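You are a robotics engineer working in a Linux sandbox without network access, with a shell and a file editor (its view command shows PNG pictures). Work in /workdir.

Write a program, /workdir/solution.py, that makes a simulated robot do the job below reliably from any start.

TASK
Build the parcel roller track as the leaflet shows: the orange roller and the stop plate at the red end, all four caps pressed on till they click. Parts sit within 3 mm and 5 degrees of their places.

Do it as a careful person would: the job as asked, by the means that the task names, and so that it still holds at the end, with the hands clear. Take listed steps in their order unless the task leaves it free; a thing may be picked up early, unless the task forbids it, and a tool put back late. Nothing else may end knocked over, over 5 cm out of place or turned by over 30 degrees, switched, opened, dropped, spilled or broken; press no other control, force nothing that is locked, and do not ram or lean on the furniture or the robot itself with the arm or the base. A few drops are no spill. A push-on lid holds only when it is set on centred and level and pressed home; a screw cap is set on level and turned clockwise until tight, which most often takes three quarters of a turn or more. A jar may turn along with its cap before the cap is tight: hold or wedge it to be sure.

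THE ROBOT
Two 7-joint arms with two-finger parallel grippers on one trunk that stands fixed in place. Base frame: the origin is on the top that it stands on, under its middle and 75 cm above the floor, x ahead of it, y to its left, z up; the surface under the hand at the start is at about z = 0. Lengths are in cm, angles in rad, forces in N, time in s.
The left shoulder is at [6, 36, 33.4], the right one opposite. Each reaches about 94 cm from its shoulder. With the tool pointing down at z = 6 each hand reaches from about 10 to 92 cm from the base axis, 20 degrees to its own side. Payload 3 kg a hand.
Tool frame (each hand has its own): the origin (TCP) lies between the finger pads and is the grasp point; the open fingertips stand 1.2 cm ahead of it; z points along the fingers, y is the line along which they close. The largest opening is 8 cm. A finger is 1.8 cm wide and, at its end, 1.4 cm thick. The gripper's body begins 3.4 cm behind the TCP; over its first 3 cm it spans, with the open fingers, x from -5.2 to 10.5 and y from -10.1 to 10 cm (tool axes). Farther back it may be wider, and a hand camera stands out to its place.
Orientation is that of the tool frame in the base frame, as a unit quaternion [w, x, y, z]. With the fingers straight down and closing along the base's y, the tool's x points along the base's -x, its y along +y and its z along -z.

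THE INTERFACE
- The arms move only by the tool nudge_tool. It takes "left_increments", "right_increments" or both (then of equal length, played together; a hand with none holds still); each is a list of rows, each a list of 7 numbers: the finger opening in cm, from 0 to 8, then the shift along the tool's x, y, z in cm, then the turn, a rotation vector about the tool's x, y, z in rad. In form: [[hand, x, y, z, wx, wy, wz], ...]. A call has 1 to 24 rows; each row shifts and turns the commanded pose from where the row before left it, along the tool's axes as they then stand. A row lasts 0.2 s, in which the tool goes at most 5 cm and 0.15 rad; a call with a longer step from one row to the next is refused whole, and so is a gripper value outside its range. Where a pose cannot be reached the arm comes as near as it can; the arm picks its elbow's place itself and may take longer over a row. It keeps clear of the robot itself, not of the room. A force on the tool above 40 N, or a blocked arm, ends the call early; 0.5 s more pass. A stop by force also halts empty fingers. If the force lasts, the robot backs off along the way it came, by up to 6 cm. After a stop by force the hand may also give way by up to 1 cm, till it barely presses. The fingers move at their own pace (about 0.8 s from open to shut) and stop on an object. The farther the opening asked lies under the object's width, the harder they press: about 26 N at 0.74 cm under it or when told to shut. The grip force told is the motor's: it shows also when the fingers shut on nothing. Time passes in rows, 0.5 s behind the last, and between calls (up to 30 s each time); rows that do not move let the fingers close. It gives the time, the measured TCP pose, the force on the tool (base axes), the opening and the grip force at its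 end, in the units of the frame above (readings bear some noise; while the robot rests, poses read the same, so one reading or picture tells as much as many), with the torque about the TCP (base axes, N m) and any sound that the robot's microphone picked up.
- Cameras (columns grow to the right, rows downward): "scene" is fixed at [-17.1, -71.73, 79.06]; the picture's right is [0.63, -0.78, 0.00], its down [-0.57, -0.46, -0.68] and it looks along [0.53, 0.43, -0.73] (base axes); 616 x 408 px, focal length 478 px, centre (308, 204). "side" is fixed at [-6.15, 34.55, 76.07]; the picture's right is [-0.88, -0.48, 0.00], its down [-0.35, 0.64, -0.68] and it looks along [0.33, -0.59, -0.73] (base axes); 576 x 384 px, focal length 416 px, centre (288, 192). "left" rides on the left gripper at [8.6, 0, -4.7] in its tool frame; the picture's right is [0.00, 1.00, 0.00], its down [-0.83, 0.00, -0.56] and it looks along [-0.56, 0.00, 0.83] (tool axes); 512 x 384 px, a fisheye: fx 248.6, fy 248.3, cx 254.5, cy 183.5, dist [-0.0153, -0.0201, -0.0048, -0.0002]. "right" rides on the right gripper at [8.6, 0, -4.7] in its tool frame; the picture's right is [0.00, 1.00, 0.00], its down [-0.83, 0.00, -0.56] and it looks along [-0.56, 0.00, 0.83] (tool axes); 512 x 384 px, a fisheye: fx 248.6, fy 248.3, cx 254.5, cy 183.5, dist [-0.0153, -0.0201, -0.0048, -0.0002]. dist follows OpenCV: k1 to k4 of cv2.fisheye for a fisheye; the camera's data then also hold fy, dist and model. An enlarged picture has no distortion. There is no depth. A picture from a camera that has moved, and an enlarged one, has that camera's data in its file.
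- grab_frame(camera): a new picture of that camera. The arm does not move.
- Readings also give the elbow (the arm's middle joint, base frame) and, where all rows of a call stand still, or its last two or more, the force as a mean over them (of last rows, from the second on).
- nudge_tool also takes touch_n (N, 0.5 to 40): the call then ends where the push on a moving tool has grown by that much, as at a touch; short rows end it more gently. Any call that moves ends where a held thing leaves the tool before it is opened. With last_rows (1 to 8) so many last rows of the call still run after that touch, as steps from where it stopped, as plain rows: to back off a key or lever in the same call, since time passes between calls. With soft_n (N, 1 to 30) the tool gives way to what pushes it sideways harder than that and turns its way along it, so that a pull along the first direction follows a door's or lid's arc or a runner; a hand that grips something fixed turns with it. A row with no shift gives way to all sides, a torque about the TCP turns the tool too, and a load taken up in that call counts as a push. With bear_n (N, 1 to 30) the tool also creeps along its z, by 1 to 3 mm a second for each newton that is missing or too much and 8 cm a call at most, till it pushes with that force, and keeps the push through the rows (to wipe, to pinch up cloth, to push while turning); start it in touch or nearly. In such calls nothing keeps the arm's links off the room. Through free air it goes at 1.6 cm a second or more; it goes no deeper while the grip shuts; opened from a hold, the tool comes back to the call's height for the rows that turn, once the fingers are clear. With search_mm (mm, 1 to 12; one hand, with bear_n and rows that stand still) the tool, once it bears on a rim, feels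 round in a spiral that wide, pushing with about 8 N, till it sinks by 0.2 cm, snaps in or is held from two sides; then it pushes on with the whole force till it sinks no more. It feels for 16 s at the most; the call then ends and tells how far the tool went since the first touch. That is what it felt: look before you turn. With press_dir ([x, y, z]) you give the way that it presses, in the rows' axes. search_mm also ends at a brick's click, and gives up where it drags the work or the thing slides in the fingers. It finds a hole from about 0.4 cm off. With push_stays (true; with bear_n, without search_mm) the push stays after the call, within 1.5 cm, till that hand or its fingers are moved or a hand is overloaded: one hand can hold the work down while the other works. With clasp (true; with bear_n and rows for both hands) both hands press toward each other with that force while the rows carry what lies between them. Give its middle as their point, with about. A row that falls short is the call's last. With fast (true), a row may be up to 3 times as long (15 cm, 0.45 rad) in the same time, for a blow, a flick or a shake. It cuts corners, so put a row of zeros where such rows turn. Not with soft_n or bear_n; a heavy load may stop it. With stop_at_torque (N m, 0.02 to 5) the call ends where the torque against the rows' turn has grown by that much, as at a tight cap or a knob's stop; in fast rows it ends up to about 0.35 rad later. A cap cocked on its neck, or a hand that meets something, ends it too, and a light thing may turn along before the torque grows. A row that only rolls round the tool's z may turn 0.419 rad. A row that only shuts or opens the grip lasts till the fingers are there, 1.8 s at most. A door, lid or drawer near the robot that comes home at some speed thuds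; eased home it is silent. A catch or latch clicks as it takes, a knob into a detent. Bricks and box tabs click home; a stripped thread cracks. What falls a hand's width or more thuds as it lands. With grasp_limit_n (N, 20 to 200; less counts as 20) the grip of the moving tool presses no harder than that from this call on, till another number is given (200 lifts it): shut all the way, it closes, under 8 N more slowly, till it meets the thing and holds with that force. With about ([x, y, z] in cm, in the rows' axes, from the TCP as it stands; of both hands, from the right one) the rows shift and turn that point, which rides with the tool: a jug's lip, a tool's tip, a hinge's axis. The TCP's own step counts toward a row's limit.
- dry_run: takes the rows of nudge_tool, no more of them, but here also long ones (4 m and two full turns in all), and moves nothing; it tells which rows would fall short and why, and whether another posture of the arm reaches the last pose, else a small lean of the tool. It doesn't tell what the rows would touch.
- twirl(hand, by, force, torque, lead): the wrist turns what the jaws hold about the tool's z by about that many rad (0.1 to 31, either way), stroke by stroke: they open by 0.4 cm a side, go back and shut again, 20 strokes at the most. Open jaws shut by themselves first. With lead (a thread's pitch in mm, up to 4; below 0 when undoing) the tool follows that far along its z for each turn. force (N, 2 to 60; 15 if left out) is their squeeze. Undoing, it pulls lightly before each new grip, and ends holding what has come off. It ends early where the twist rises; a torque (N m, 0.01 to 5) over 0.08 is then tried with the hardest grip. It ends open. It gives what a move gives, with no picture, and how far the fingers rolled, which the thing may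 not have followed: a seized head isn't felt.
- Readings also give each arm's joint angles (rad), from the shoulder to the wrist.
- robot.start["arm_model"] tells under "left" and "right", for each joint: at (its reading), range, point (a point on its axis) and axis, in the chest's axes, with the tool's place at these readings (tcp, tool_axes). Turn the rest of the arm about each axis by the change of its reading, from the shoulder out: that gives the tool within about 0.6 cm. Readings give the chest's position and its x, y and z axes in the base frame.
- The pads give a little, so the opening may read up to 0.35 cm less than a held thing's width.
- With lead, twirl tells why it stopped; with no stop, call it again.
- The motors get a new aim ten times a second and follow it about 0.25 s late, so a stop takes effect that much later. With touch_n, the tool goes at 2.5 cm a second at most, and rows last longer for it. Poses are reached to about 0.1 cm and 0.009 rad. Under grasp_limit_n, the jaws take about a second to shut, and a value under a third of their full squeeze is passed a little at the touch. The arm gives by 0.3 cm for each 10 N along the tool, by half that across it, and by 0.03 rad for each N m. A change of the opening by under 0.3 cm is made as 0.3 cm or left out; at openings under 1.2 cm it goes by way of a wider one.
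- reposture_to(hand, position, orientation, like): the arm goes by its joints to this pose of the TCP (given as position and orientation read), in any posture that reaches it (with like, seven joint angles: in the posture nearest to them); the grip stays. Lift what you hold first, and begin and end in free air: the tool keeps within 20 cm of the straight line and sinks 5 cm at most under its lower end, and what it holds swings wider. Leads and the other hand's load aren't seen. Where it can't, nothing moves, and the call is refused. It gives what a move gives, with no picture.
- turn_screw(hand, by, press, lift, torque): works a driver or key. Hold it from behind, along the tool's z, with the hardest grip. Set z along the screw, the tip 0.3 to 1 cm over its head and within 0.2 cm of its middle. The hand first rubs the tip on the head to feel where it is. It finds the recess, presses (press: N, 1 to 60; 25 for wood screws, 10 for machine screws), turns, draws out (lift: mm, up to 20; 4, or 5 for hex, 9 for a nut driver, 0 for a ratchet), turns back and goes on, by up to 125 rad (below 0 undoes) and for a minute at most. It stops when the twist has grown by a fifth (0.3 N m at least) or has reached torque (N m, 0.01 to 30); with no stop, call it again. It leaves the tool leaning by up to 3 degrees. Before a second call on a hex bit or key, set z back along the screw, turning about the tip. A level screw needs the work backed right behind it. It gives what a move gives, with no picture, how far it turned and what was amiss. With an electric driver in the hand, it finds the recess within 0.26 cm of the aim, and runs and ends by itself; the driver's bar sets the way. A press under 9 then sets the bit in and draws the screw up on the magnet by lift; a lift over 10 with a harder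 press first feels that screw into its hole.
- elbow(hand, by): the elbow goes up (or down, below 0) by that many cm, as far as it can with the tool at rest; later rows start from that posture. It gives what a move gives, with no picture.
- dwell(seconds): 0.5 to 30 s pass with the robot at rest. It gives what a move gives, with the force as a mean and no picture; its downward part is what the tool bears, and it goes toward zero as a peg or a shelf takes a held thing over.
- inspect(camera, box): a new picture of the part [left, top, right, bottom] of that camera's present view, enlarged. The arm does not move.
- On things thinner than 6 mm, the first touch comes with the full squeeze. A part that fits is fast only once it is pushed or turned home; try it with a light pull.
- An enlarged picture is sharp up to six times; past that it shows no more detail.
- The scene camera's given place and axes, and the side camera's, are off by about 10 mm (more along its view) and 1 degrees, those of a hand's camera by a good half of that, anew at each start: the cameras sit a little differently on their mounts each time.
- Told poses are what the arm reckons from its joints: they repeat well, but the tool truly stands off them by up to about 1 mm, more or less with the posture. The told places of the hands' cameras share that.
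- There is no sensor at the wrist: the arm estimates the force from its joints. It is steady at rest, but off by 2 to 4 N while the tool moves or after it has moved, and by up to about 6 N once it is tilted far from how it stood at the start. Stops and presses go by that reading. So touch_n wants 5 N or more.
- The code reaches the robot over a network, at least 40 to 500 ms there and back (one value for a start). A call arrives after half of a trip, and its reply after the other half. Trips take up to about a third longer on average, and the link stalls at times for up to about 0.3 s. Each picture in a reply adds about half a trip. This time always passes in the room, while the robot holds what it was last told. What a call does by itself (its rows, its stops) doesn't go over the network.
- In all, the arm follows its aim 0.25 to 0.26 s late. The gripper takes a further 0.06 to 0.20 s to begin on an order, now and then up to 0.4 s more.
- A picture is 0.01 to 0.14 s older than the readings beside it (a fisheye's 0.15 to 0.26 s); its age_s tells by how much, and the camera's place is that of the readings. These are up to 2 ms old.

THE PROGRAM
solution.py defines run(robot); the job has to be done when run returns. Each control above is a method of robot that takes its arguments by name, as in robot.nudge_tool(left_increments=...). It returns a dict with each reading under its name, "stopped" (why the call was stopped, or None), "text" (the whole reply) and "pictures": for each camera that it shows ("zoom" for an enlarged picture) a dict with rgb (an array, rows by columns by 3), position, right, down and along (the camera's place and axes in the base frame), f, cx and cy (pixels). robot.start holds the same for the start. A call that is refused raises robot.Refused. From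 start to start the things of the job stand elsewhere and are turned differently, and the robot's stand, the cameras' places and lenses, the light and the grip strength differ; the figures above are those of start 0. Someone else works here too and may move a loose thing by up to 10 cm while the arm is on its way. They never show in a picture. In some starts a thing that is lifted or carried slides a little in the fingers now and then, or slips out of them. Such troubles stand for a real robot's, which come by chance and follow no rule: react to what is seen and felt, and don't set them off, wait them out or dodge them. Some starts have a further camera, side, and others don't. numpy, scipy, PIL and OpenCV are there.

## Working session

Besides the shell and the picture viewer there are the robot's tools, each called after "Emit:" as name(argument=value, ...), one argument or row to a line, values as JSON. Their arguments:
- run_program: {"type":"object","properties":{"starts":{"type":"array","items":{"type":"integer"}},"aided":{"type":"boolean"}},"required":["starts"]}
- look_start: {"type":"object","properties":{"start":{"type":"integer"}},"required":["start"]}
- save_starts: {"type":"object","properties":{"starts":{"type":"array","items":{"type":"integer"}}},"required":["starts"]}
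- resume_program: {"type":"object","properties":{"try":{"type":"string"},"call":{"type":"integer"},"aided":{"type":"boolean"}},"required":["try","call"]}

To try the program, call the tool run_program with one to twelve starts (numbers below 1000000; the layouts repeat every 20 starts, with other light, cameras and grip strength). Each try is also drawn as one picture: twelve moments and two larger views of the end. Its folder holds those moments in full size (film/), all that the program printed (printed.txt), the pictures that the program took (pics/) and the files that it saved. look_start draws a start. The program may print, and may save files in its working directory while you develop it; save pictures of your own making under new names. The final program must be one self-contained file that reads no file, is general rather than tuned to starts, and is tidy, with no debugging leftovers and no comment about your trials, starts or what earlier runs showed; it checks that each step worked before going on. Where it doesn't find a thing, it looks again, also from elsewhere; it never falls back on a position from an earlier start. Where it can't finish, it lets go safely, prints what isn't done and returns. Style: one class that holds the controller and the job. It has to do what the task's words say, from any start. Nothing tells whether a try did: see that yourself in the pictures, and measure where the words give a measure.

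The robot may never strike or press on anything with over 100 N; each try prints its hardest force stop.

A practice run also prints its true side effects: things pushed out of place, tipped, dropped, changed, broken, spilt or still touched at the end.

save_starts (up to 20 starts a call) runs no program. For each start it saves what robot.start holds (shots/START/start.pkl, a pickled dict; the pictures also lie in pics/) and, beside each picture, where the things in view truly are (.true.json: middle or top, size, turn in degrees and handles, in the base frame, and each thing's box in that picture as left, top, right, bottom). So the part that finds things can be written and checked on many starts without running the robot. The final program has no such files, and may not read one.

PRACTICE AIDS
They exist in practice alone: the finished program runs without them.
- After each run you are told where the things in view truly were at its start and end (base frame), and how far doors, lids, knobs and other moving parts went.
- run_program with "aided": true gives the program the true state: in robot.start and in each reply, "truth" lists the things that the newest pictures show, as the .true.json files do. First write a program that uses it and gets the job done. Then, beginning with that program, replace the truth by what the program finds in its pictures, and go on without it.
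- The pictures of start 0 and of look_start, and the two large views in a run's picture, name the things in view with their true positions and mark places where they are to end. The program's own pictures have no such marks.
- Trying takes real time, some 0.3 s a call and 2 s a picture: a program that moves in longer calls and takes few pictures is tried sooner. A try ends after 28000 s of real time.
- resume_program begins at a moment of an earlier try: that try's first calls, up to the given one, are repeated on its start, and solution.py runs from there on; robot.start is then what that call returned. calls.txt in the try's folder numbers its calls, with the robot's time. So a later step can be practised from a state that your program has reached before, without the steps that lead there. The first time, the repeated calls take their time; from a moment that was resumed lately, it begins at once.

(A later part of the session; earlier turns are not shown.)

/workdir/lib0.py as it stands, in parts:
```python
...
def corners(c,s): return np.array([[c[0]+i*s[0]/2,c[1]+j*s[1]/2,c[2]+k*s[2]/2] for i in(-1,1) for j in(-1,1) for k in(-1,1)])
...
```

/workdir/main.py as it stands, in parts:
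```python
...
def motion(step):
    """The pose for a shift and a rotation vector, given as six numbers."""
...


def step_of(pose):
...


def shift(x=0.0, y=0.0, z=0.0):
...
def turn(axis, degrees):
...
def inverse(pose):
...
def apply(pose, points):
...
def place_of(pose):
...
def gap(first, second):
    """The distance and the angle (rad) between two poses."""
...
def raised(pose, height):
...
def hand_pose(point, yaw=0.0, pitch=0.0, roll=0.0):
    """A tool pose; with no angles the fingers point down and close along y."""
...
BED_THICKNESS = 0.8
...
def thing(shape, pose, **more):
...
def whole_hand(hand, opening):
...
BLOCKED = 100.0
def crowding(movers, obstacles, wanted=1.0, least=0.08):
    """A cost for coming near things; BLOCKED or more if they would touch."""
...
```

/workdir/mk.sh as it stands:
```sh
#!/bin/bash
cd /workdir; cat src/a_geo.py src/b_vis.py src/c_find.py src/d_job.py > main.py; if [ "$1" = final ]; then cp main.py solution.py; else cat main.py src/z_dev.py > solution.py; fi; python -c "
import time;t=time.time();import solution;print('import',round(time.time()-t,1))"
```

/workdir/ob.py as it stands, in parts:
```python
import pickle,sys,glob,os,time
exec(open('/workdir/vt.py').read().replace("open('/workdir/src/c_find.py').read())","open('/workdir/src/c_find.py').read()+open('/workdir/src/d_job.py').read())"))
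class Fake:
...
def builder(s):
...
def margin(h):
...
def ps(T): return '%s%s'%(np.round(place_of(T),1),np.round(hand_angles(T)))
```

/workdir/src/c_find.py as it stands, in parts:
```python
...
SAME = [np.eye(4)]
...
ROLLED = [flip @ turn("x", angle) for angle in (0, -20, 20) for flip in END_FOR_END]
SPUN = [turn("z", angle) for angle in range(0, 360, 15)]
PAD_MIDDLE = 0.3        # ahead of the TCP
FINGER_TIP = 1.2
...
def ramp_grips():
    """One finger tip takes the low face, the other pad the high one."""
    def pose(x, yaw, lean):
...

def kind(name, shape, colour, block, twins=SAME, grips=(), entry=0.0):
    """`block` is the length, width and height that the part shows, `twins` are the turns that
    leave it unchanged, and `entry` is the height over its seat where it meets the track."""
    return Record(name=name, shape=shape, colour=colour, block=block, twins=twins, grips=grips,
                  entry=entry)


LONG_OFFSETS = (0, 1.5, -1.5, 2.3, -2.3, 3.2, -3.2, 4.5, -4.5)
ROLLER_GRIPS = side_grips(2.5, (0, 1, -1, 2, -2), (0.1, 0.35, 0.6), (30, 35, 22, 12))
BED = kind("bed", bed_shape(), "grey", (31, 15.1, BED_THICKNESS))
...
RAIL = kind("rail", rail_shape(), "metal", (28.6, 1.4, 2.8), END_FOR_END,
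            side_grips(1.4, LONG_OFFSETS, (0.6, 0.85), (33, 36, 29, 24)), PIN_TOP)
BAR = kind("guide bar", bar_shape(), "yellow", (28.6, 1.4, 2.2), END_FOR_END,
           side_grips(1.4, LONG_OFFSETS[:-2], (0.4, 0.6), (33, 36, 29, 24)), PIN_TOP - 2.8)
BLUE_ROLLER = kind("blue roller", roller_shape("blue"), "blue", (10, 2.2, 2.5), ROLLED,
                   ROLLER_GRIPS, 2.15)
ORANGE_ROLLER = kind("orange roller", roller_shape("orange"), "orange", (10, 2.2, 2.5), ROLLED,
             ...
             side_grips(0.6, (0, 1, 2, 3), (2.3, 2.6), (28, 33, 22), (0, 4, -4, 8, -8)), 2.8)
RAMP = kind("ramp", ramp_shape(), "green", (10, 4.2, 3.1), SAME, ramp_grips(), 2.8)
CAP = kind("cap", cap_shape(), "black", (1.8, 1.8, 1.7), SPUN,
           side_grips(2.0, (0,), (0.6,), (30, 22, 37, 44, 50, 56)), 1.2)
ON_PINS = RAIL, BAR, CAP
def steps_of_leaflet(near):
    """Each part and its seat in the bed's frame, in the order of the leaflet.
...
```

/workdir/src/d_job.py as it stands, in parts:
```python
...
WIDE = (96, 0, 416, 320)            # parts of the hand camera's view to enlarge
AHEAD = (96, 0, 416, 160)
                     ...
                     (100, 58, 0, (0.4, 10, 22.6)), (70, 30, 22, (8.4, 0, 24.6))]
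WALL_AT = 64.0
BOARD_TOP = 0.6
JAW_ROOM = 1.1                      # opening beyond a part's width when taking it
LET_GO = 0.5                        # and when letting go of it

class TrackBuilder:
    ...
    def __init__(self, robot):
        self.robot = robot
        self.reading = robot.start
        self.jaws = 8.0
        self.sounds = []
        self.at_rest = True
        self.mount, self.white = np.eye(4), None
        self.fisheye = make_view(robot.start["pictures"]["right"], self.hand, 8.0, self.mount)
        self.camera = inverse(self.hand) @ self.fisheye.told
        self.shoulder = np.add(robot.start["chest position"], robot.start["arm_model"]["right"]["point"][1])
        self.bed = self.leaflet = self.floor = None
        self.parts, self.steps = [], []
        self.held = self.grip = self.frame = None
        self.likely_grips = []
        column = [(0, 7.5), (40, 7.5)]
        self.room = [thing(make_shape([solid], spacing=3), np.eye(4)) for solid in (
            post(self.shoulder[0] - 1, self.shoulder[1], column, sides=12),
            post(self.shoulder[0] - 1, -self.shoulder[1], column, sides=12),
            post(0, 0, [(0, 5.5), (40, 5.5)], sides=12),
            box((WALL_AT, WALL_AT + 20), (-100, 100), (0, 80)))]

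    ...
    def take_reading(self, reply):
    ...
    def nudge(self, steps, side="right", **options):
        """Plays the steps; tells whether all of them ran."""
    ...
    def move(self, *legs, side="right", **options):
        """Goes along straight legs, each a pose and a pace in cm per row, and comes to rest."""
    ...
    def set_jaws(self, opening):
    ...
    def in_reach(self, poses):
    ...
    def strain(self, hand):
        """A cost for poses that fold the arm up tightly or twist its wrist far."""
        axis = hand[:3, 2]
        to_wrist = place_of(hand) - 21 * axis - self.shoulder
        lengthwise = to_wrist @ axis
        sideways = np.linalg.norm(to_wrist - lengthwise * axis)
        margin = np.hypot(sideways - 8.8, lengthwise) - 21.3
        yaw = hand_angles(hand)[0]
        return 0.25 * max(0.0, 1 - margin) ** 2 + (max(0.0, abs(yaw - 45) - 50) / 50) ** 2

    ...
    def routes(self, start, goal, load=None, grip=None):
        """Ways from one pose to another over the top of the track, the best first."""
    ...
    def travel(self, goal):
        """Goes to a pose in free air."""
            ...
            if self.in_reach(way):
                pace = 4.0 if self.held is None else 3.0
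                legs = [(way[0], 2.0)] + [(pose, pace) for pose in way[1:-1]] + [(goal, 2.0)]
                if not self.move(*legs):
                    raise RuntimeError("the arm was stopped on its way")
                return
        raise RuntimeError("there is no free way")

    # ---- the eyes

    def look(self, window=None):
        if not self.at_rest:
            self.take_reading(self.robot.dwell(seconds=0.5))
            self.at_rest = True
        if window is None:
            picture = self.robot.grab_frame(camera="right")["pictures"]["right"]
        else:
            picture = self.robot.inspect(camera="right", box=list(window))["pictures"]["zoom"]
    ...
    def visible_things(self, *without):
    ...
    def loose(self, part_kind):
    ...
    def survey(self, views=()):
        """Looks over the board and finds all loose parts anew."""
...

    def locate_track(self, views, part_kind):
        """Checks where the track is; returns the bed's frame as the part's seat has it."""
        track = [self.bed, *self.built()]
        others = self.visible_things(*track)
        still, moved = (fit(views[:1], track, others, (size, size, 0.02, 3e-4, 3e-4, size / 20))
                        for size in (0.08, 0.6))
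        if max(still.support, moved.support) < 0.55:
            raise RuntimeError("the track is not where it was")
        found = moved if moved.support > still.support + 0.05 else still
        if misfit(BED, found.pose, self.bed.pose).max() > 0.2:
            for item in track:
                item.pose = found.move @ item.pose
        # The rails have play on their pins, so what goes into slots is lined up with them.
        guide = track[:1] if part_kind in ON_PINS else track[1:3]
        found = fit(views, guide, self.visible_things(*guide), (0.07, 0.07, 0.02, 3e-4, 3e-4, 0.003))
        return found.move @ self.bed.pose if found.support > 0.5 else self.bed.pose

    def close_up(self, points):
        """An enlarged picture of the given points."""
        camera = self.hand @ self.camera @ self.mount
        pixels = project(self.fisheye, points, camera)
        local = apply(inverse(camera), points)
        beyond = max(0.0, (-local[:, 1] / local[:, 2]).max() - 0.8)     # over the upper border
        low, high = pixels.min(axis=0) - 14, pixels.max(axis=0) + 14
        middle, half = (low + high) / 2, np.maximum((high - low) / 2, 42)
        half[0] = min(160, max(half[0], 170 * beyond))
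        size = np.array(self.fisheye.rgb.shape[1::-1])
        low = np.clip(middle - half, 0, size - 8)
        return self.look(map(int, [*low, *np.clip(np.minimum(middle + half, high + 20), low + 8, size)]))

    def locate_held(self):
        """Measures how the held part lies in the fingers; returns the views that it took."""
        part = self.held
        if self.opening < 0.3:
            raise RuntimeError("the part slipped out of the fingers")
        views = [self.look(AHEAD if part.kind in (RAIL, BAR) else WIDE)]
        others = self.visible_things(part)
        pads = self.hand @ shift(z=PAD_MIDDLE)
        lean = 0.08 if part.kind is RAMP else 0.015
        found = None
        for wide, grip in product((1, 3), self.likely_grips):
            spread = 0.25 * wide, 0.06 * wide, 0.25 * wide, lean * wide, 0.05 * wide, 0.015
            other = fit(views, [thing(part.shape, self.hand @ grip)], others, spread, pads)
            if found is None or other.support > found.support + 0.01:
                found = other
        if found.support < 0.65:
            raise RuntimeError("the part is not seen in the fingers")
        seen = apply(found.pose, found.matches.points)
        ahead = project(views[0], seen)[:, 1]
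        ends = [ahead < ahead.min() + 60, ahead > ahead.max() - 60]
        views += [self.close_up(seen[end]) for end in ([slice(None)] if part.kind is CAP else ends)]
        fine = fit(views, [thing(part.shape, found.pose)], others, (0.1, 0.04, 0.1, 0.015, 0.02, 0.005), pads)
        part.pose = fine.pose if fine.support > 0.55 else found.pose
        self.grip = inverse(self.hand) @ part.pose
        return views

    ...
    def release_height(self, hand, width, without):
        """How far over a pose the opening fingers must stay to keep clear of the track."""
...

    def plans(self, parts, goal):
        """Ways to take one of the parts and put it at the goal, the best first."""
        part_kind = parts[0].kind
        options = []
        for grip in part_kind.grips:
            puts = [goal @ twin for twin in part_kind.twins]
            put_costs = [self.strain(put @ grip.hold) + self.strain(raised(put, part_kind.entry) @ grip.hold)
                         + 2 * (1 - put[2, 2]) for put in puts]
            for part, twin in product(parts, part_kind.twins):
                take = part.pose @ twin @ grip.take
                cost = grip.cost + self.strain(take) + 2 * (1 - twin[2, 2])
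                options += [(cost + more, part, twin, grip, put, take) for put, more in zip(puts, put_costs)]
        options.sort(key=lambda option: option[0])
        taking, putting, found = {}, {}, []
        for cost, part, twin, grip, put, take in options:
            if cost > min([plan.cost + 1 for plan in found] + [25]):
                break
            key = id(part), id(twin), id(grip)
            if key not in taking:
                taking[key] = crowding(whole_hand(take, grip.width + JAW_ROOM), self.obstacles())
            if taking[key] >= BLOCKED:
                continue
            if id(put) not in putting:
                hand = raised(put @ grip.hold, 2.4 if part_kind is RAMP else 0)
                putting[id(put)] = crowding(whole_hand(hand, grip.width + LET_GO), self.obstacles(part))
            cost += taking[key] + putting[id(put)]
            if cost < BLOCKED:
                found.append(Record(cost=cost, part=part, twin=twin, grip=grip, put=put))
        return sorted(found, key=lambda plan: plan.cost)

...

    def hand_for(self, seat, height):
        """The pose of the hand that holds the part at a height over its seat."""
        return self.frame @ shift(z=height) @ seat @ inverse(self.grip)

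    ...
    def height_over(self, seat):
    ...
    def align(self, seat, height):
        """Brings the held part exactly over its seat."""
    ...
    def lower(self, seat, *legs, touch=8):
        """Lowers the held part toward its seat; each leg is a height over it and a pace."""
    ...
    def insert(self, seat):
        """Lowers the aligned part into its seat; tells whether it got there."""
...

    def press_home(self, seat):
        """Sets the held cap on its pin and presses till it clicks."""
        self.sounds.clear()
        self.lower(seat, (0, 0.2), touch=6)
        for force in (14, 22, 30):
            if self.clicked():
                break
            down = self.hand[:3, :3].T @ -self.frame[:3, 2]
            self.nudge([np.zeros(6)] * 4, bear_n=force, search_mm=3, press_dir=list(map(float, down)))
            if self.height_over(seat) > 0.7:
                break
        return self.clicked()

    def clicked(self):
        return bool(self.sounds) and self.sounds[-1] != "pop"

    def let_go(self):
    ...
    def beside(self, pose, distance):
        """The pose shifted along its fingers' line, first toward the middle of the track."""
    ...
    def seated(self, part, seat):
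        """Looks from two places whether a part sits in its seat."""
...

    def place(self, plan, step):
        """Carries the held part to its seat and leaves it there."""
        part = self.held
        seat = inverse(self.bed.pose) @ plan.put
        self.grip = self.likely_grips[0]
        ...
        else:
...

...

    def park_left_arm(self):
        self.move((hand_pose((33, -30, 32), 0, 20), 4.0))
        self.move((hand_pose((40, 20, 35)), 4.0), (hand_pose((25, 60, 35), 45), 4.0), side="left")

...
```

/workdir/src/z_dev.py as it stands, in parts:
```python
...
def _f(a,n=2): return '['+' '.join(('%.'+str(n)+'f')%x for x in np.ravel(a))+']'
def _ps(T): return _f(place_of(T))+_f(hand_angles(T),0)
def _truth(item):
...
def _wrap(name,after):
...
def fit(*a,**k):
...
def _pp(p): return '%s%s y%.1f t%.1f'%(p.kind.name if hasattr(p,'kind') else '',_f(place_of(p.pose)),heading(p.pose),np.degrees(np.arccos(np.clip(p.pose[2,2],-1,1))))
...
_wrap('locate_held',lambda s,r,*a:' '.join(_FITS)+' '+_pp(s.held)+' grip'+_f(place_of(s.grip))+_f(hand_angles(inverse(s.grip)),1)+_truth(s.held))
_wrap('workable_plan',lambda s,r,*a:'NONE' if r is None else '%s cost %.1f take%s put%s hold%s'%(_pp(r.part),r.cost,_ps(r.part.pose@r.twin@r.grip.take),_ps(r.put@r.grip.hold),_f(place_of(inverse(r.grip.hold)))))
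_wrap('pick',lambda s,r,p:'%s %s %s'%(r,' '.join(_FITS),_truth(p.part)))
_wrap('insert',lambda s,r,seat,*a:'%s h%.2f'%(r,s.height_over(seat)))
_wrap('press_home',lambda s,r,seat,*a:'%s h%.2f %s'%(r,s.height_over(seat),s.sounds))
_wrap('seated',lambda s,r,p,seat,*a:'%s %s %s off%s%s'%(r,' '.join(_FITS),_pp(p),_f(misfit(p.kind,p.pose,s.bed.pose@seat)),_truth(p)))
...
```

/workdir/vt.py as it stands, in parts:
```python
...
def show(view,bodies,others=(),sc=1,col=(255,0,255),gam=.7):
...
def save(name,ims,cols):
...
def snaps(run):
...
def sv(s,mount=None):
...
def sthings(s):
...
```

```bash
cd /workdir && python - <<'E'
s=open('src/d_job.py').read()
s=s.replace("return 0.25 * max(0.0, 1 - margin) ** 2 +","return 0.3 * max(0.0, 2 - margin) ** 2 +")
s=s.replace("WALL_AT = 64.0","REST_POSE = hand_pose((33, -30, 32), 0, 20)\nREST_JOINTS = [0.0, -0.6, 0.0, 2.6, 0.0, 1.5, 0.0]\nWALL_AT = 64.0")
s=s.replace("JAW_ROOM = 1.1                      # opening beyond a part's width when taking it\nLET_GO = 0.5                        # and when letting go of it",
"JAW_ROOMS = 1.1, 0.5                # openings beyond a part's width when taking it\nLET_GO = 0.5                        # and when letting go of it")
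s=s.replace("        self.likely_grips = []\n","        self.likely_grips, self.free_spots = [], []\n")
s=s.replace('''    # ---- the eyes
''','''    def straighten_arm(self):
        """Brings the elbow back up after it has wandered aside."""
        if abs(self.reading["right_joint angles"][2]) > 1.2:
            self.travel(REST_POSE)
            try:
                self.take_reading(self.robot.reposture_to(
                    hand="right", position=self.reading["right_position"],
                    orientation=self.reading["right_orientation"], like=REST_JOINTS))
            except self.robot.Refused:
                pass

    # ---- the eyes
''')
s=s.replace("self.move((hand_pose((33, -30, 32), 0, 20), 4.0))","self.move((REST_POSE, 4.0))")
# track frame
a=s.index("        # The rails have play on their pins"); b=s.index("    def close_up(self, points):")
s=s[:a]+'''        found = fit(views, [self.bed], self.visible_things(self.bed), (0.07, 0.07, 0.02, 3e-4, 3e-4, 0.003))
        return found.pose if found.support > 0.5 else self.bed.pose

'''+s[b:]
s=s.replace('''    def locate_track(self, views, part_kind):
        """Checks where the track is; returns the bed's frame as the part's seat has it."""''','''    def locate_track(self, views):
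        """Checks where the track is; returns the bed's pose as these views have it."""''')
s=s.replace('''        part.pose = fine.pose if fine.support > 0.55 else found.pose
        self.grip = inverse(self.hand) @ part.pose
''','''        nominal = self.likely_grips[0]
        change = step_of(inverse(self.hand @ nominal) @ (fine if fine.support > 0.55 else found).pose)
        change[3:] *= part.kind.turns_that_show
        self.grip = nominal @ motion(change)
        part.pose = self.hand @ self.grip
''')
a=s.index("    def plans(self, parts, goal):"); b=s.index("    def hand_for(self, seat, height):")
s=s[:a]+'''    def ways_to_take(self, parts, grip):
        ways, obstacles = [], self.obstacles()
        for part, twin in product(parts, parts[0].kind.twins):
            hand = part.pose @ twin @ grip.take
            cost = self.strain(hand) + 6 * (1 - abs(hand[2, 1]) ** 2 < 0.5)
            for room in JAW_ROOMS if cost < 8 and hand[2, 2] < -0.4 else ():
                crowded = crowding(whole_hand(hand, grip.width + room), obstacles)
                if crowded < BLOCKED:
                    ways.append(Record(cost=cost + crowded + 3 * abs(hand[2, 1]), part=part, twin=twin,
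                                       hand=hand, opening=grip.width + room))
                    break
                cost += 1
        return sorted(ways, key=lambda way: way.cost)[:3]

    def ways_to_put(self, part_kind, goals, grip, obstacles):
        ways = []
        for goal, twin in product(goals, part_kind.twins):
            hand = goal @ twin @ grip.hold
            cost = self.strain(hand) + self.strain(raised(hand, part_kind.entry)) + 3 * abs(hand[2, 1])
            for height in sorted({0, part_kind.drop}) if cost < 12 and hand[2, 2] < -0.4 else ():
                crowded = crowding(whole_hand(raised(hand, height), grip.width + LET_GO), obstacles)
                if crowded < BLOCKED:
                    ways.append(Record(cost=cost + crowded, pose=goal @ twin, hand=raised(hand, height)))
                    break
                cost += 2
        return sorted(ways, key=lambda way: way.cost)[:4]

    def plans(self, parts, goals):
        """Ways to take one of the parts and put it at one of the goals, the best first."""
        found = []
        for grip in parts[0].kind.grips:
            puts = self.ways_to_put(parts[0].kind, goals, grip, self.obstacles(parts[0] if len(parts) == 1 else None))
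            for take, put in product(self.ways_to_take(parts, grip) if puts else (), puts):
                found.append(Record(cost=grip.cost + take.cost + put.cost, grip=grip, take=take, put=put))
        return sorted(found, key=lambda plan: plan.cost)

    def workable_plan(self, parts, goals):
        """The best plan for which the arm has a free way."""
        refused = []
        for plan in self.plans(parts, goals):
            take, put, part = plan.take.hand, plan.put.hand, plan.take.part
            if len(refused) > 12:
                break
            if any(np.less(gap(hand, other), (0.4, 0.04)).all() for hand in (take, put) for other in refused):
                continue
            there = self.routes(self.hand, raised(take, 6))
            if not there or not self.in_reach([*there[0], take]):
                refused.append(take)
                continue
            on = self.routes(take, raised(put, part.kind.entry + 1.3), part, inverse(plan.take.twin @ plan.grip.hold))
            if on and self.in_reach([*there[0], take, *on[0], put]):
                return plan
            refused.append(put)
        return None

    def plan_regrip(self, parts, goal):
        """A plan that sets a part down where it can be taken as its seat needs it."""
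        part_kind = parts[0].kind
        for spot in self.free_spots:
            poses = [spot @ turn("z", angle) @ shift(z=-part_kind.shape.bounds.corners[:, 2].min())
                     for angle in ((0,) if part_kind is CAP else (0, 90, 180, 270))]
            trials = [thing(part_kind.shape, pose, kind=part_kind) for pose in poses]
            poses = [trial.pose for trial in trials
                     if crowding([trial], self.visible_things(), 2.0, 1.0) < BLOCKED
                     and self.workable_plan([trial], [goal])]
            plan = self.workable_plan(parts, poses) if poses else None
            if plan is not None:
                return plan
        return None

    # ---- handling a part

    def pick(self, plan):
        """Takes the part after a last look at it; tells whether the plan still held."""
        part, twin, grip = plan.take.part, plan.take.twin, plan.grip
        self.jaws = plan.take.opening
        self.travel(raised(plan.take.hand, 6))
        view = self.look(AHEAD if part.kind in (RAIL, BAR) else WIDE)
        found = fit([view], [part], self.visible_things(part), (0.3, 0.3, 0.06, 0.003, 0.003, 0.02))
        if found.support < 0.6:
            raise RuntimeError("the part is no longer where it was")
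        change = step_of(inverse(part.pose) @ found.pose)
        change[3:] *= part.kind.turns_that_show
        part.pose = part.pose @ motion(change)
        if np.linalg.norm(change[:3]) > 0.6:
            return False
        take = part.pose @ twin @ grip.take
        self.move((raised(take, 3.5), 1.5))
        if not self.move((raised(take, 1), 0.5), (take, 0.3), touch_n=8):
            raise RuntimeError("the hand met something on its way down")
        self.set_jaws(0)
        if abs(self.opening - grip.width) > (0.7 if part.kind is RAMP else 0.35):
            raise RuntimeError("the fingers did not close on the part")
        part.pose = part.origin = part.pose @ twin
        self.held, self.grip = part, inverse(grip.take)
        self.likely_grips = [inverse(grip.hold)]
        if part.kind is RAMP and gap(grip.take, grip.hold)[1] > 0.05:
            self.likely_grips.append(self.grip)
        if not self.move((raised(self.hand, 2.5), 0.6)):
            raise RuntimeError("the part could not be lifted")
        self.grip = self.likely_grips[0]
        return True

'''+s[b:]
a=s.index("    def press_home(self, seat):"); b=s.index("    def clicked(self):")
s=s[:a]+'''    def bear_down(self, force, **options):
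        down = self.hand[:3, :3].T @ -self.frame[:3, 2]
        self.nudge([np.zeros(6)] * 4, bear_n=force, press_dir=list(map(float, down)), **options)

    def put_on_pin(self, seat):
        """Sets the held cap on its pin and presses, if the fingers have room to follow it."""
        self.sounds.clear()
        stop = self.release_height(self.hand_for(seat, 0), self.opening, self.held)
        if stop > 0.7:
            return False
        self.lower(seat, (stop, 0.2), touch=6)
        for force in (14, 22):
            if self.clicked() or (stop > 0 and self.height_over(seat) < stop + 0.2):
                break
            self.bear_down(force, search_mm=3)
            if self.height_over(seat) > 0.8:
                return False
        return self.clicked() or self.height_over(seat) < stop + 0.3

    def press_from_above(self, cap):
        """Presses on a cap with the edge of the shut finger tips till it clicks."""
        self.set_jaws(0)
        hand = self.hand
        edge = apply(hand, (-0.9 * np.sign(hand[2, 0]), 0, FINGER_TIP))
        contact = shift(*(apply(cap.pose, (0, 0, 0.85)) - edge)) @ hand
        self.move((raised(contact, 2), 1.0), (raised(contact, 0.8), 0.4))
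        self.move((raised(contact, -0.2), 0.15), touch_n=6)
        for force in (18, 26, 34):
            if not self.clicked():
                self.bear_down(force)
        self.move((raised(self.hand, 2), 0.8), (raised(self.hand, 4), 2.0))

'''+s[b:]
a=s.index("    def place(self, plan, step):"); b=s.index("    def park_left_arm(self):")
s=s[:a]+'''    def lookout(self, over):
        """A pose near the one over a seat from which the held part does not hide the pin."""
        if self.held.kind is CAP:
            return shift(*-1.8 * over[:2, 0] / np.linalg.norm(over[:2, 0])) @ over
        return self.beside(over, 2.2)[0] if self.held.kind in ON_PINS else over

    def place(self, plan, step):
        """Carries the held part to its seat and leaves it there."""
        part = self.held
        seat = inverse(self.bed.pose) @ plan.put.pose
        over = part.kind.entry + 1.3
        # Rails and bars go a little outward, to leave more room between them.
        outward = shift(y=0.06 * np.sign(seat[1, 3]) * (part.kind in (RAIL, BAR)))
        self.travel(self.lookout(raised(plan.put.pose @ plan.grip.hold, over)))
        for lengthwise in (0, 0, 1, -1, 2, -2):
            views = self.locate_held()
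            if part.kind is CAP:
                views.append(self.close_up(apply(self.bed.pose @ seat, [(0, 0, -0.8), (0, 0, 0.4)])))
            self.frame = self.locate_track(views)
            aim = outward @ seat @ shift(x=lengthwise * (0.15 if part.kind in (RAIL, BAR) else 0.08))
            self.align(aim, part.kind.entry + 0.45)
            if self.put_on_pin(aim) if part.kind is CAP else self.insert(aim):
                break
            hand = raised(self.hand, over - self.height_over(seat))
            self.move((hand, 0.5), (self.lookout(hand), 1.0))
        else:
            raise RuntimeError("the part does not go into its seat")
        self.let_go()
        if part.kind is CAP and not self.clicked():
            part.pose = self.frame @ seat
            self.press_from_above(part)
        if not self.seated(part, seat) or (part.kind is CAP and not self.clicked()):
            raise RuntimeError("the part is not in its seat")
        step.part, part.pose = part, self.bed.pose @ seat
        if part.kind in (RAIL, BAR):
            self.free_spots.append(shift(*part.origin[:2, 3], self.bed.pose[2, 3] - BED_THICKNESS))

    def set_down(self, pose):
        """Leaves the held part at a pose outside the track."""
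        self.frame = np.eye(4)
        self.travel(self.hand_for(pose, 4))
        self.locate_held()
        self.align(pose, 2)
        self.lower(pose, (0.5, 0.3), (-0.2, 0.15), touch=6)
        part = self.held
        self.let_go()
        part.pose = pose

    def do_step(self, step):
        for _ in range(6):
            self.straighten_arm()
            parts = self.loose(step.kind)
            if not parts:
                self.survey()
                continue
            goal = self.bed.pose @ step.seat
            direct = self.workable_plan(parts, [goal])
            plan = direct or self.plan_regrip(parts, goal)
            if plan is None:
                raise RuntimeError("no way to take the part")
            try:
                if not self.pick(plan):
                    continue
                if direct:
                    self.place(plan, step)
                    return
                self.set_down(plan.put.pose)
            except RuntimeError as trouble:
                print(f"{step.kind.name}: {trouble}")
                if self.held is not None or "seat" in str(trouble):
                    raise
                self.set_jaws(plan.take.opening)
                self.survey()
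        raise RuntimeError("the part was not found")

'''+s[b:]
s=s.replace("cost = self.strain(hand) + 6 * (1 - abs(hand[2, 1]) ** 2 < 0.5)","cost = self.strain(hand)")
open('src/d_job.py','w').write(s)
s=open('src/c_find.py').read()
s=s.replace("range(0, 360, 15)","range(0, 360, 10)")
s=s.replace('''def kind(name, shape, colour, block, twins=SAME, grips=(), entry=0.0):
    """`block` is the length, width and height that the part shows, `twins` are the turns that
    leave it unchanged, and `entry` is the height over its seat where it meets the track."""
    return Record(name=name, shape=shape, colour=colour, block=block, twins=twins, grips=grips,
                  entry=entry)''','''def kind(name, shape, colour, block, twins=SAME, grips=(), entry=0.0, drop=0.0, round_about=""):
    """`block` is the length, width and height that the part shows, and `twins` are the turns
    that leave it unchanged. It meets the track at the height `entry` over its seat, and is
    guided well enough to be let go at the height `drop`."""
    return Record(name=name, shape=shape, colour=colour, block=block, twins=twins, grips=grips,
                  entry=entry, drop=drop, turns_that_show=[axis != round_about for axis in "xyz"])''')
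s=s.replace("ROLLER_GRIPS, 2.15)",'ROLLER_GRIPS, 2.15, round_about="x")').replace("ramp_grips(), 2.8)","ramp_grips(), 2.8, 2.4)").replace("(30, 22, 37, 44, 50, 56)), 1.2)",'(30, 22, 37, 44, 49)), 1.2, 0.45, "z")')
s=s.replace("(30, 35, 22, 12))","(32, 35, 28, 22, 12))")
open('src/c_find.py','w').write(s)
s=open('src/z_dev.py').read()
s=s.replace("(_pp(r.part),r.cost,_ps(r.part.pose@r.twin@r.grip.take),_ps(r.put@r.grip.hold),_f(place_of(inverse(r.grip.hold))))","(_pp(r.take.part),r.cost,_ps(r.take.hand),_ps(r.put.hand),_f(place_of(inverse(r.grip.hold))))").replace("_truth(p.part)","_truth(p.take.part)").replace("_wrap('press_home'","_wrap('press_from_above',lambda s,r,*a:str(s.sounds))\n_wrap('put_on_pin'")
open('src/z_dev.py','w').write(s)
E
./mk.sh; cat > t1.py <<'E'
from ob import *
S=snaps('017_start0')
s=S[max(S)]; b=builder(s)
st=b.steps[10]; st.part=[p for p in b.parts if p.kind is BAR and p.state!='placed'][0]; st.part.pose=b.bed.pose@st.seat
caps=[(p,p.pose) for p in b.loose(CAP)]
for st in b.steps[11:]:
    t=time.time(); P=b.plans(b.loose(CAP),[b.bed.pose@st.seat]); print(len(P),'%.1fs'%(time.time()-t),[(round(float(p.cost),1),ps(p.take.hand),p.take.opening,ps(p.put.hand)) for p in P[:1]])
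    if P: st.part=P[0].take.part; st.part.pose=P[0].put.pose
s=[S[n] for n in S if S[n]['why']=='pick'][0]; b=builder(s)
for st in b.steps[:11]:
    t=time.time(); P=b.plans(b.loose(st.kind),[b.bed.pose@st.seat]); p=P[0]; print(st.kind.name,len(P),'%.1fs'%(time.time()-t),round(float(p.cost),1),ps(p.take.hand),p.take.opening,ps(p.put.hand),'m%.1f'%margin(raised(p.put.hand,3)))
    st.part=P[0].take.part; st.part.pose=P[0].put.pose
E
python t1.py
```

```text
import 0.6
21 0.8s [(8.4, '[34.8 -9.9  2.4][84. 49.  0.]', 3.1, '[ 18.  -37.5   8.5][-0. 49. -0.]')]
40 1.8s [(1.7, '[ 36.8 -21.1   2.4][30. 30. -0.]', 3.1, '[ 17.8 -10.5   8.1][90. 30.  0.]')]
16 0.9s [(5.7, '[ 34.8 -32.6   2.4][20. 22. -0.]', 3.1, '[ 29.5 -37.5   8.1][-30.  22.  -0.]')]
48 0.8s [(2.2, '[ 33.7 -35.9   2.4][-0. 37. -0.]', 3.1, '[ 29.5 -10.5   8.1][90. 37.  0.]')]
rail 88 0.5s 2.7 [33.2  1.   3.2][-0. 33. -0.] 2.5 [ 17.7 -20.7   3.9][90. 33.  0.] m0.8
rail 62 0.6s 1.6 [31.5 -4.1  2.9][-0. 29.  0.] 2.5 [ 29.4 -22.4   3.7][90. 29.  0.] m4.4
orange roller 51 0.5s 2.2 [ 21.4 -52.2   3. ][ 0. 35. -0.] 3.6 [ 22.8 -32.7   4.2][-0. 35. -0.] m0.9
blue roller 123 1.0s 3.3 [ 36.3 -52.2   3. ][-1. 35.  0.] 3.6 [ 22.8 -28.4   4.2][-0. 35. -0.] m1.6
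blue roller 196 1.2s 2.8 [ 22.4 -58.7   2.8][ 0. 32.  0.] 3.6 [ 23.7 -24.1   3.9][-0. 32. -0.] m2.7
blue roller 149 0.9s 3.0 [ 36.3 -45.7   2.7][-0. 28.  0.] 3.6 [ 22.7 -19.8   3.9][-0. 28. -0.] m2.3
blue roller 42 0.6s 3.2 [ 21.5 -45.7   2.7][ 0. 32.  0.] 3.6 [ 22.8 -15.5   3.9][-0. 32. -0.] m5.9
ramp 8 0.6s 5.6 [ 39.1 -30.3   2.8][90. -0.  0.] 5.300000000000001 [ 26.4 -11.4   5.8][-0.  0. -0.] m2.2
stop plate 164 0.8s 1.1 [ 40.3 -12.4   6.4][90. 33. -0.] 1.7000000000000002 [ 24.7 -35.7   7.1][-0. 33. -0.] m1.6
guide bar 66 0.3s 3.6 [32.2 11.4  2.7][-0. 36. -0.] 2.5 [ 17.7 -21.6   6.2][90. 36.  0.] m0.7
guide bar 104 0.4s 2.3 [27.6  6.3  2.6][ 0. 33.  0.] 2.5 [ 29.4 -26.2   6.2][90. 33.  0.] m2.5
```

Emit:
run_program(
  starts=[0,1,3,7],
  aided=true,
)

```text
start 0: the program ran to its end; ended at 264 s after 227 calls; force stops 0; side effects: track roller3 is still touched; picture: runs/019_start0/film.png
truly, at the start (base frame, cm): slotted rail middle [29.8, -4.0, 2.0], turned 0.0 degrees; yellow guide bar middle [29.8, 6.4, 1.7], turned 0.0 degrees; slotted rail middle [29.8, 1.2, 2.0], turned 0.0 degrees; yellow guide bar middle [29.8, 11.6, 1.7], turned 0.0 degrees; blue roller middle [22.4, -45.6, 2.1], turned -90.0 degrees; blue roller middle [22.4, -58.6, 2.1], turned -90.0 degrees; blue roller middle [37.2, -45.6, 2.1], turned -90.0 degrees; blue roller middle [37.2, -52.1, 2.1], turned -90.0 degrees; orange brake roller middle [22.4, -52.1, 2.1], turned -90.0 degrees; red stop plate middle [40.3, -13.5, 3.9], turned 0.0 degrees; green ramp middle [39.2, -33.0, 2.2], turned 0.0 degrees; push cap middle [34.8, -10.0, 1.5], turned -90.0 degrees; push cap middle [36.8, -21.0, 1.5], turned 55.0 degrees; push cap middle [34.8, -32.5, 1.5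], turned -90.0 degrees; push cap middle [33.6, -35.8, 1.5], turned 94.0 degrees; track leaflet middle [55.2, -24.0, 13.3], turned -90.0 degrees
truly, at the end (base frame, cm): slotted rail middle [29.5, -24.0, 2.8], turned 90.0 degrees; yellow guide bar middle [29.8, 6.4, 1.7], turned 0.0 degrees; slotted rail middle [17.7, -24.0, 2.8], turned 90.0 degrees; yellow guide bar middle [29.8, 11.6, 1.7], turned 0.0 degrees; blue roller middle [22.4, -45.6, 2.1], turned -90.0 degrees; blue roller middle [22.4, -58.6, 2.1], turned -90.0 degrees; blue roller middle [37.2, -45.6, 2.1], turned -90.0 degrees; blue roller middle [23.4, -28.3, 7.6], turned -90.0 degrees; orange brake roller middle [23.7, -32.6, 3.3], turned -90.0 degrees; red stop plate middle [40.3, -13.5, 3.9], turned 0.0 degrees; green ramp middle [39.2, -33.0, 2.2], turned 0.0 degrees; push cap middle [34.8, -10.0, 1.5], turned -90.0 degrees; push cap middle [36.8, -21.0, 1.5], turned 55.0 degrees; push cap middle [34.8, -32.5, 1.5], turned -90.0 degrees; push cap middle [33.6, -35.8, 1.5], turned 93.0 degrees; track bed middle [23.6, -24.0, 4.1], turned -90.0 degrees
done 3 /15 !! place #227 the part does not go into its seat 0.97/58 0.97/63 0.72/140
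 Not done: the part does not go into its seat ['blue roller', 'blue roller', 'blue roller', 'blue roller', 'ram

start 1: the program ran to its end; ended at 299 s after 235 calls; force stops 0; side effects: track roller3 is still touched; picture: runs/019_start1/film.png
truly, at the start (base frame, cm): slotted rail middle [29.8, -4.0, 2.0], turned 0.0 degrees; yellow guide bar middle [29.8, 6.4, 1.7], turned 0.0 degrees; slotted rail middle [29.8, 1.2, 2.0], turned 0.0 degrees; yellow guide bar middle [36.4, 11.9, 1.7], turned 1.0 degrees; blue roller middle [22.4, -45.6, 2.1], turned -90.0 degrees; blue roller middle [22.4, -58.6, 2.1], turned -90.0 degrees; blue roller middle [37.2, -45.6, 2.1], turned -90.0 degrees; blue roller middle [37.2, -52.1, 2.1], turned -90.0 degrees; orange brake roller middle [22.4, -52.1, 2.1], turned -90.0 degrees; red stop plate middle [40.3, -13.5, 3.9], turned 0.0 degrees; green ramp middle [39.2, -33.0, 2.2], turned 0.0 degrees; push cap middle [34.4, -7.0, 1.5], turned -178.0 degrees; push cap middle [36.8, -18.1, 1.5], turned 14.0 degrees; push cap middle [34.8, -32.5, 1.5], turned -90.0 degrees; push cap middle [34.8, -38.0, 1.5], turned -90.0 degrees; track leaflet middle [55.2, -24.0, 13.3], turned -90.0 degrees
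truly, at the end (base frame, cm): slotted rail middle [29.4, -24.0, 2.8], turned 90.0 degrees; yellow guide bar middle [29.8, 6.4, 1.7], turned 0.0 degrees; slotted rail middle [17.7, -24.0, 2.8], turned 90.0 degrees; yellow guide bar middle [36.4, 11.9, 1.7], turned 1.0 degrees; blue roller middle [22.4, -45.6, 2.1], turned -90.0 degrees; blue roller middle [22.4, -58.6, 2.1], turned -90.0 degrees; blue roller middle [37.2, -45.6, 2.1], turned -90.0 degrees; blue roller middle [23.5, -28.3, 7.9], turned -90.0 degrees; orange brake roller middle [23.6, -32.6, 3.3], turned -90.0 degrees; red stop plate middle [40.3, -13.5, 3.9], turned 0.0 degrees; green ramp middle [39.2, -33.0, 2.2], turned 0.0 degrees; push cap middle [34.4, -7.0, 1.5], turned -178.0 degrees; push cap middle [36.8, -18.1, 1.5], turned 14.0 degrees; push cap middle [34.8, -32.5, 1.5], turned -90.0 degrees; push cap middle [34.8, -38.0, 1.5], turned -90.0 degrees; track bed middle [23.6, -24.0, 4.1], turned -90.0 degrees
truly, parts that move: right drawer of the table slides from 0 (shut) to 310 (open) mm: 0 at the start, 0 to 0 on the way, 0 at the end
done 3 /15 !! place #235 the part does not go into its seat 0.79/108 0.97/68 0.76/135
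 Not done: the part does not go into its seat ['blue roller', 'blue roller', 'blue roller', 'blue roller', 'ram

start 3: the program ran to its end; ended at 143 s after 114 calls; force stops 0; side effects: none; picture: runs/019_start3/film.png
truly, at the start (base frame, cm): slotted rail middle [29.8, -4.0, 2.0], turned 0.0 degrees; yellow guide bar middle [29.8, 6.4, 1.7], turned 0.0 degrees; slotted rail middle [29.8, 1.2, 2.0], turned 0.0 degrees; yellow guide bar middle [38.1, 13.0, 1.7], turned 5.0 degrees; blue roller middle [22.4, -45.6, 2.1], turned -90.0 degrees; blue roller middle [22.4, -58.6, 2.1], turned -90.0 degrees; blue roller middle [37.2, -45.6, 2.1], turned -90.0 degrees; blue roller middle [37.2, -52.1, 2.1], turned -90.0 degrees; orange brake roller middle [22.4, -52.1, 2.1], turned -90.0 degrees; red stop plate middle [40.3, -13.5, 3.9], turned 0.0 degrees; green ramp middle [39.2, -33.0, 2.2], turned 0.0 degrees; push cap middle [33.8, -8.0, 1.5], turned 114.0 degrees; push cap middle [34.8, -15.5, 1.5], turned -90.0 degrees; push cap middle [34.8, -32.5, 1.5], turned -90.0 degrees; push cap middle [33.8, -41.0, 1.5], turned -150.0 degrees; track leaflet middle [55.2, -24.0, 13.3], turned -90.0 degrees
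truly, at the end (base frame, cm): slotted rail middle [29.5, -24.1, 2.8], turned 90.0 degrees; yellow guide bar middle [29.8, 6.4, 1.7], turned 0.0 degrees; slotted rail middle [17.8, -24.1, 2.8], turned 90.0 degrees; yellow guide bar middle [38.1, 13.0, 1.7], turned 5.0 degrees; blue roller middle [22.4, -45.6, 2.1], turned -90.0 degrees; blue roller middle [22.4, -58.6, 2.1], turned -90.0 degrees; blue roller middle [37.2, -45.6, 2.1], turned -90.0 degrees; blue roller middle [37.2, -52.1, 2.1], turned -90.0 degrees; orange brake roller middle [22.4, -52.1, 2.1], turned -90.0 degrees; red stop plate middle [40.3, -13.5, 3.9], turned 0.0 degrees; green ramp middle [39.2, -33.0, 2.2], turned 0.0 degrees; push cap middle [33.8, -8.0, 1.5], turned 114.0 degrees; push cap middle [34.8, -15.5, 1.5], turned -90.0 degrees; push cap middle [34.8, -32.5, 1.5], turned -90.0 degrees; push cap middle [33.8, -41.0, 1.5], turned -150.0 degrees; track bed middle [23.6, -24.0, 4.1], turned -90.0 degrees
done 1 /15 !! place #114 the part is not in its seat 0.85/465 0.85/464
 Not done: the part is not in its seat ['rail', 'orange roller', 'blue roller', 'blue roller', 'blue roller', '

start 7: the program ran to its end; ended at 149 s after 110 calls; force stops 0; side effects: none; picture: runs/019_start7/film.png
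truly, at the start (base frame, cm): slotted rail middle [29.8, -4.0, 2.0], turned 0.0 degrees; yellow guide bar middle [29.8, 6.4, 1.7], turned 0.0 degrees; slotted rail middle [29.8, 1.2, 2.0], turned 0.0 degrees; yellow guide bar middle [29.8, 11.6, 1.7], turned 0.0 degrees; blue roller middle [22.4, -45.6, 2.1], turned -90.0 degrees; blue roller middle [22.4, -58.6, 2.1], turned -90.0 degrees; blue roller middle [37.2, -45.6, 2.1], turned -90.0 degrees; blue roller middle [37.2, -52.1, 2.1], turned -90.0 degrees; orange brake roller middle [22.4, -52.1, 2.1], turned -90.0 degrees; red stop plate middle [40.3, -13.5, 3.9], turned 0.0 degrees; green ramp middle [41.6, -27.9, 2.2], turned 6.0 degrees; push cap middle [37.5, -9.7, 1.5], turned 93.0 degrees; push cap middle [36.0, -19.3, 1.5], turned -54.0 degrees; push cap middle [34.8, -32.5, 1.5], turned -90.0 degrees; push cap middle [34.8, -38.0, 1.5], turned -90.0 degrees; track leaflet middle [55.2, -24.0, 13.3], turned -90.0 degrees
truly, at the end (base frame, cm): slotted rail middle [30.2, -23.6, 2.8], turned 91.0 degrees; yellow guide bar middle [29.8, 6.4, 1.7], turned 0.0 degrees; slotted rail middle [18.6, -23.8, 2.8], turned 91.0 degrees; yellow guide bar middle [29.8, 11.6, 1.7], turned 0.0 degrees; blue roller middle [22.4, -45.6, 2.1], turned -90.0 degrees; blue roller middle [22.4, -58.6, 2.1], turned -90.0 degrees; blue roller middle [37.2, -45.6, 2.1], turned -90.0 degrees; blue roller middle [37.2, -52.1, 2.1], turned -90.0 degrees; orange brake roller middle [22.4, -52.1, 2.1], turned -90.0 degrees; red stop plate middle [40.3, -13.5, 3.9], turned 0.0 degrees; green ramp middle [41.6, -27.9, 2.2], turned 6.0 degrees; push cap middle [37.5, -9.7, 1.5], turned 93.0 degrees; push cap middle [36.0,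 -19.3, 1.5], turned -54.0 degrees; push cap middle [34.8, -32.5, 1.5], turned -90.0 degrees; push cap middle [34.8, -38.0, 1.5], turned -90.0 degrees; track bed middle [24.4, -23.7, 4.1], turned -89.0 degrees
done 1 /15 !! locate_held #110 the part slipped out of the fingers 
 Not done: the part slipped out of the fingers ['rail', 'orange roller', 'blue roller', 'blue roller', 'blue ro
```

```bash
cd /workdir && f(){ sed 's/ J\[[^]]*\]//; s/^locate_//; s/workable_plan/PLAN/; s/stopped in row//' | cut -c1-${1:-175}; }; awk '/workable_plan blue/{f=1} f' runs/019_start0/log.txt | f | sed -n '8,26p'; echo ---3; tail -16 runs/019_start3/log.txt | f; echo ---7; awk '/workable_plan/{n++} n==2' runs/019_start7/log.txt | f 260| tail -n +7
```

```text
  #159 195s [22.72 -28.43 7.66][-0 35 0] F[0 -1 -1] op2.40 
held 0.94/118 0.93/118 0.69/224 blue roller[23.56 -28.47 6.85] y-0.4 t0.2 grip[-1.14 -0.04 0.18][0.2 35.5 0.0] T[23.5, -28.4, 6.8] y-90.0 t90 
track 0.96/450 0.96/450 0.99/438 [23.61 -24.05 1.47] y-90.0 t0.2 
  #164 198s [22.87 -28.28 6.81][0 35 0] F[0 -1 1] op2.40 
  #165 199s [22.83 -28.29 6.72][0 36 -0] F[0 0 -1] op2.40 
  #166 202s [22.76 -28.26 4.10][0 35 -0] F[1 1 2] op2.40 
held 0.93/58 0.95/81 0.72/168 blue roller[23.53 -28.22 2.62] y0.2 t0.8 grip[-1.49 0.04 0.76][0.1 34.7 -0.0] T[23.5, -28.3, 3.3] y-90.0 t90 
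insert False h-0.76 
  #171 207s [22.79 -28.32 8.19][0 35 -0] F[0 1 -1] op2.40 
held 0.86/119 0.87/119 0.70/235 blue roller[23.61 -28.36 7.23] y0.4 t2.5 grip[-1.25 -0.05 0.36][-0.1 32.9 0.0] T[23.6, -28.3, 7.5] y-90.0 t90 
track 0.96/450 0.96/450 0.97/449 [23.65 -24.07 1.43] y-90.1 t0.2 
  #176 210s [22.72 -28.31 6.94][-0 33 0] F[0 1 -1] op2.40 
  #177 211s [22.87 -28.34 6.90][-0 33 0] F[0 2 -1] op2.40 
  #178 214s [22.80 -28.30 4.29][0 33 -0] F[-1 0 1] op2.40 
held 0.96/84 0.95/86 0.74/187 blue roller[23.78 -28.21 2.64] y0.1 t1.5 grip[-1.72 0.10 0.85][0.1 34.5 -0.0] T[23.6, -28.3, 3.5] y-90.0 t92 
insert False h-0.70 
  #183 219s [22.81 -28.31 8.36][0 33 -0] F[-0 1 -1] op2.40 
held 0.86/116 0.86/119 0.71/226 blue roller[23.63 -28.37 7.59] y-0.0 t2.4 grip[-1.10 -0.06 0.20][0.2 35.2 0.0] T[23.6, -28.3, 7.6] y-90.0 t92 
track 0.94/450 0.95/450 0.96/470 [23.59 -24.05 1.45] y-90.1 t0.2 
---3
  #94 122s [29.55 -22.21 10.22][90 25 -0] F[-2 1 -2] op1.40 
  #95 123s [29.54 -22.24 10.26][90 24 0] F[-0 2 -3] op1.40 
  #96 124s [29.52 -22.27 10.28][90 24 0] F[-0 2 -3] op1.40 
  #97 126s [29.49 -22.25 8.93][90 24 -0] F[-0 2 -2] op1.40 
held 0.98/178 0.97/178 0.98/314 rail[29.37 -24.03 8.14] y90.4 t0.3 grip[1.29 0.12 1.45][-0.4 24.1 -0.1] T[29.5, -24.0, 8.0] y90.0 t0 
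  #102 132s [29.45 -22.35 3.76][90 24 -1] F[-1 0 -3] op1.40  18 (right hand): TOUCH
held 0.97/175 0.97/173 0.97/305 rail[29.38 -24.10 2.98] y90.4 t0.2 grip[1.27 0.09 1.43][-0.4 24.4 -0.3] T[29.5, -24.1, 2.8] y90.0 t0 
insert True h0.17 
  #107 136s [29.46 -22.35 3.77][90 24 -1] F[-0 1 -0] op1.90 
  #108 138s [29.58 -22.38 8.75][90 24 -1] F[1 1 -2] op1.90 
  #112 142s [22.57 -22.33 10.75][90 24 -1] F[0 1 -1] op1.90 
seated False 0.85/465 0.85/464 rail[29.44 -24.11 3.33] y90.4 t0.6 off[0.08 0.09 0.57] T[29.5, -24.1, 2.8] y90.0 t0 
!! place #114 the part is not in its seat 0.85/465 0.85/464
rail: the part is not in its seat
Not done: the part is not in its seat ['rail', 'orange roller', 'blue roller', 'blue roller', 'blue roller', 'blue roller', 'ramp', 'stop plate', 'guide bar', 'guide bar', 'ca
cpu 15 real 237
---7
pick True 1.00/234  T[29.7, -4.0, 4.5] y0.0 t0 
  #90 127s [27.41 -22.36 11.17][90 29 0] F[1 1 -2] op1.39 
held 1.00/157 1.00/157 1.00/275 rail[27.44 -24.16 10.33] y89.6 t0.4 grip[1.16 -0.04 1.61][0.1 29.3 0.1] T[27.4, -24.1, 10.2] y90.0 t0 
track 0.88/450 0.88/450 0.81/612 [23.65 -24.08 1.39] y-90.1 t0.1 
  #95 131s [29.52 -22.31 10.26][90 29 0] F[0 1 -2] op1.39 
  #96 132s [29.55 -22.27 10.23][90 29 0] F[1 1 -2] op1.39 
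  #97 133s [29.56 -22.29 10.27][90 29 1] F[1 1 -1] op1.39 
  #98 134s [29.55 -22.30 10.30][90 30 0] F[1 0 -1] op1.39 
  #99 135s [29.58 -22.24 10.25][90 29 -0] F[1 -0 -1] op1.39 
  #100 137s [29.47 -22.29 8.91][90 29 0] F[1 1 -2] op1.39 
held 0.99/161 0.99/161 0.97/292 rail[29.51 -24.09 8.03] y89.8 t0.8 grip[1.14 -0.05 1.65][0.0 30.0 0.1] T[29.4, -24.0, 7.9] y90.0 t1 
  #105 143s [29.51 -22.27 4.66][90 30 0] F[-1 0 -3] op1.39  12 (right hand): TOUCH
held 1.00/173 1.00/173 0.99/308 rail[29.58 -24.05 3.71] y89.8 t2.0 grip[1.08 -0.08 1.72][0.2 32.0 0.1] T[29.5, -24.0, 3.6] y90.0 t2 
insert False h0.94 
  #110 149s [28.05 -22.18 11.20][90 30 0] F[2 1 -0] op0.00  17 (right hand): the held thing left the tool
!! locate_held #110 the part slipped out of the fingers 
rail: the part slipped out of the fingers
Not done: the part slipped out of the fingers ['rail', 'orange roller', 'blue roller', 'blue roller', 'blue roller', 'blue roller', 'ramp', 'stop plate', 'guide bar', 'guide bar', 'cap', 'cap', 'cap', 'cap']
cpu 16 real 240
```

```bash
cd /workdir && cat > t1.py <<'E'
from vt import *
ims=[]
S=snaps('019_start0')
for n in (168,169,170):
    s=S[n]; v=sv(s); T=sthings(s); h=[t for t in T if t.state=='held'][0]; print(n,place_of(h.pose),s['box'],s['white'])
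    ims.append(show(v,[h],T,0.85))
S=snaps('019_start3'); N=sorted(S)[-2:]
for n in N:
    s=S[n]; v=sv(s); T=sthings(s); h=thing(RAIL.shape,s['bed']@steps_of_leaflet(-1)[1].seat)
    ims.append(show(v,[h,T[0]],[T[0],h],0.85))
print(step_of(s['mount']),place_of(s['bed']))
save('a',ims,3)
E
python t1.py; grep find_bed runs/019*/log.txt
```

```text
168 [ 23.586 -28.304   3.298] [96, 0, 416, 320] [189.813 179.769 171.121]
169 [ 23.586 -28.304   3.298] [219, 167, 311, 255] [189.813 179.769 171.121]
170 [ 23.586 -28.304   3.298] [222, 288, 307, 372] [189.813 179.769 171.121]
[ 0.09  -0.18  -0.417  0.004  0.014 -0.003] [ 23.675 -24.069   1.434]
runs/019_start0/log.txt:find_bed [23.58 -24.09 1.42] y-90.1 t0.2 mount[-0.295 0.294 0.461 -0.008 0.004 0.004] (2.8s)
runs/019_start1/log.txt:find_bed [23.53 -23.87 1.38] y-90.0 t0.1 mount[-0.712 0.391 -0.638 0.004 -0.003 -0.001] (2.7s)
runs/019_start3/log.txt:find_bed [23.68 -24.07 1.43] y-89.6 t0.3 mount[0.090 -0.180 -0.417 0.004 0.014 -0.003] (2.7s)
runs/019_start7/log.txt:find_bed [23.66 -24.04 1.41] y-90.1 t0.2 mount[0.457 0.030 1.302 0.009 0.003 -0.008] (2.7s)
```

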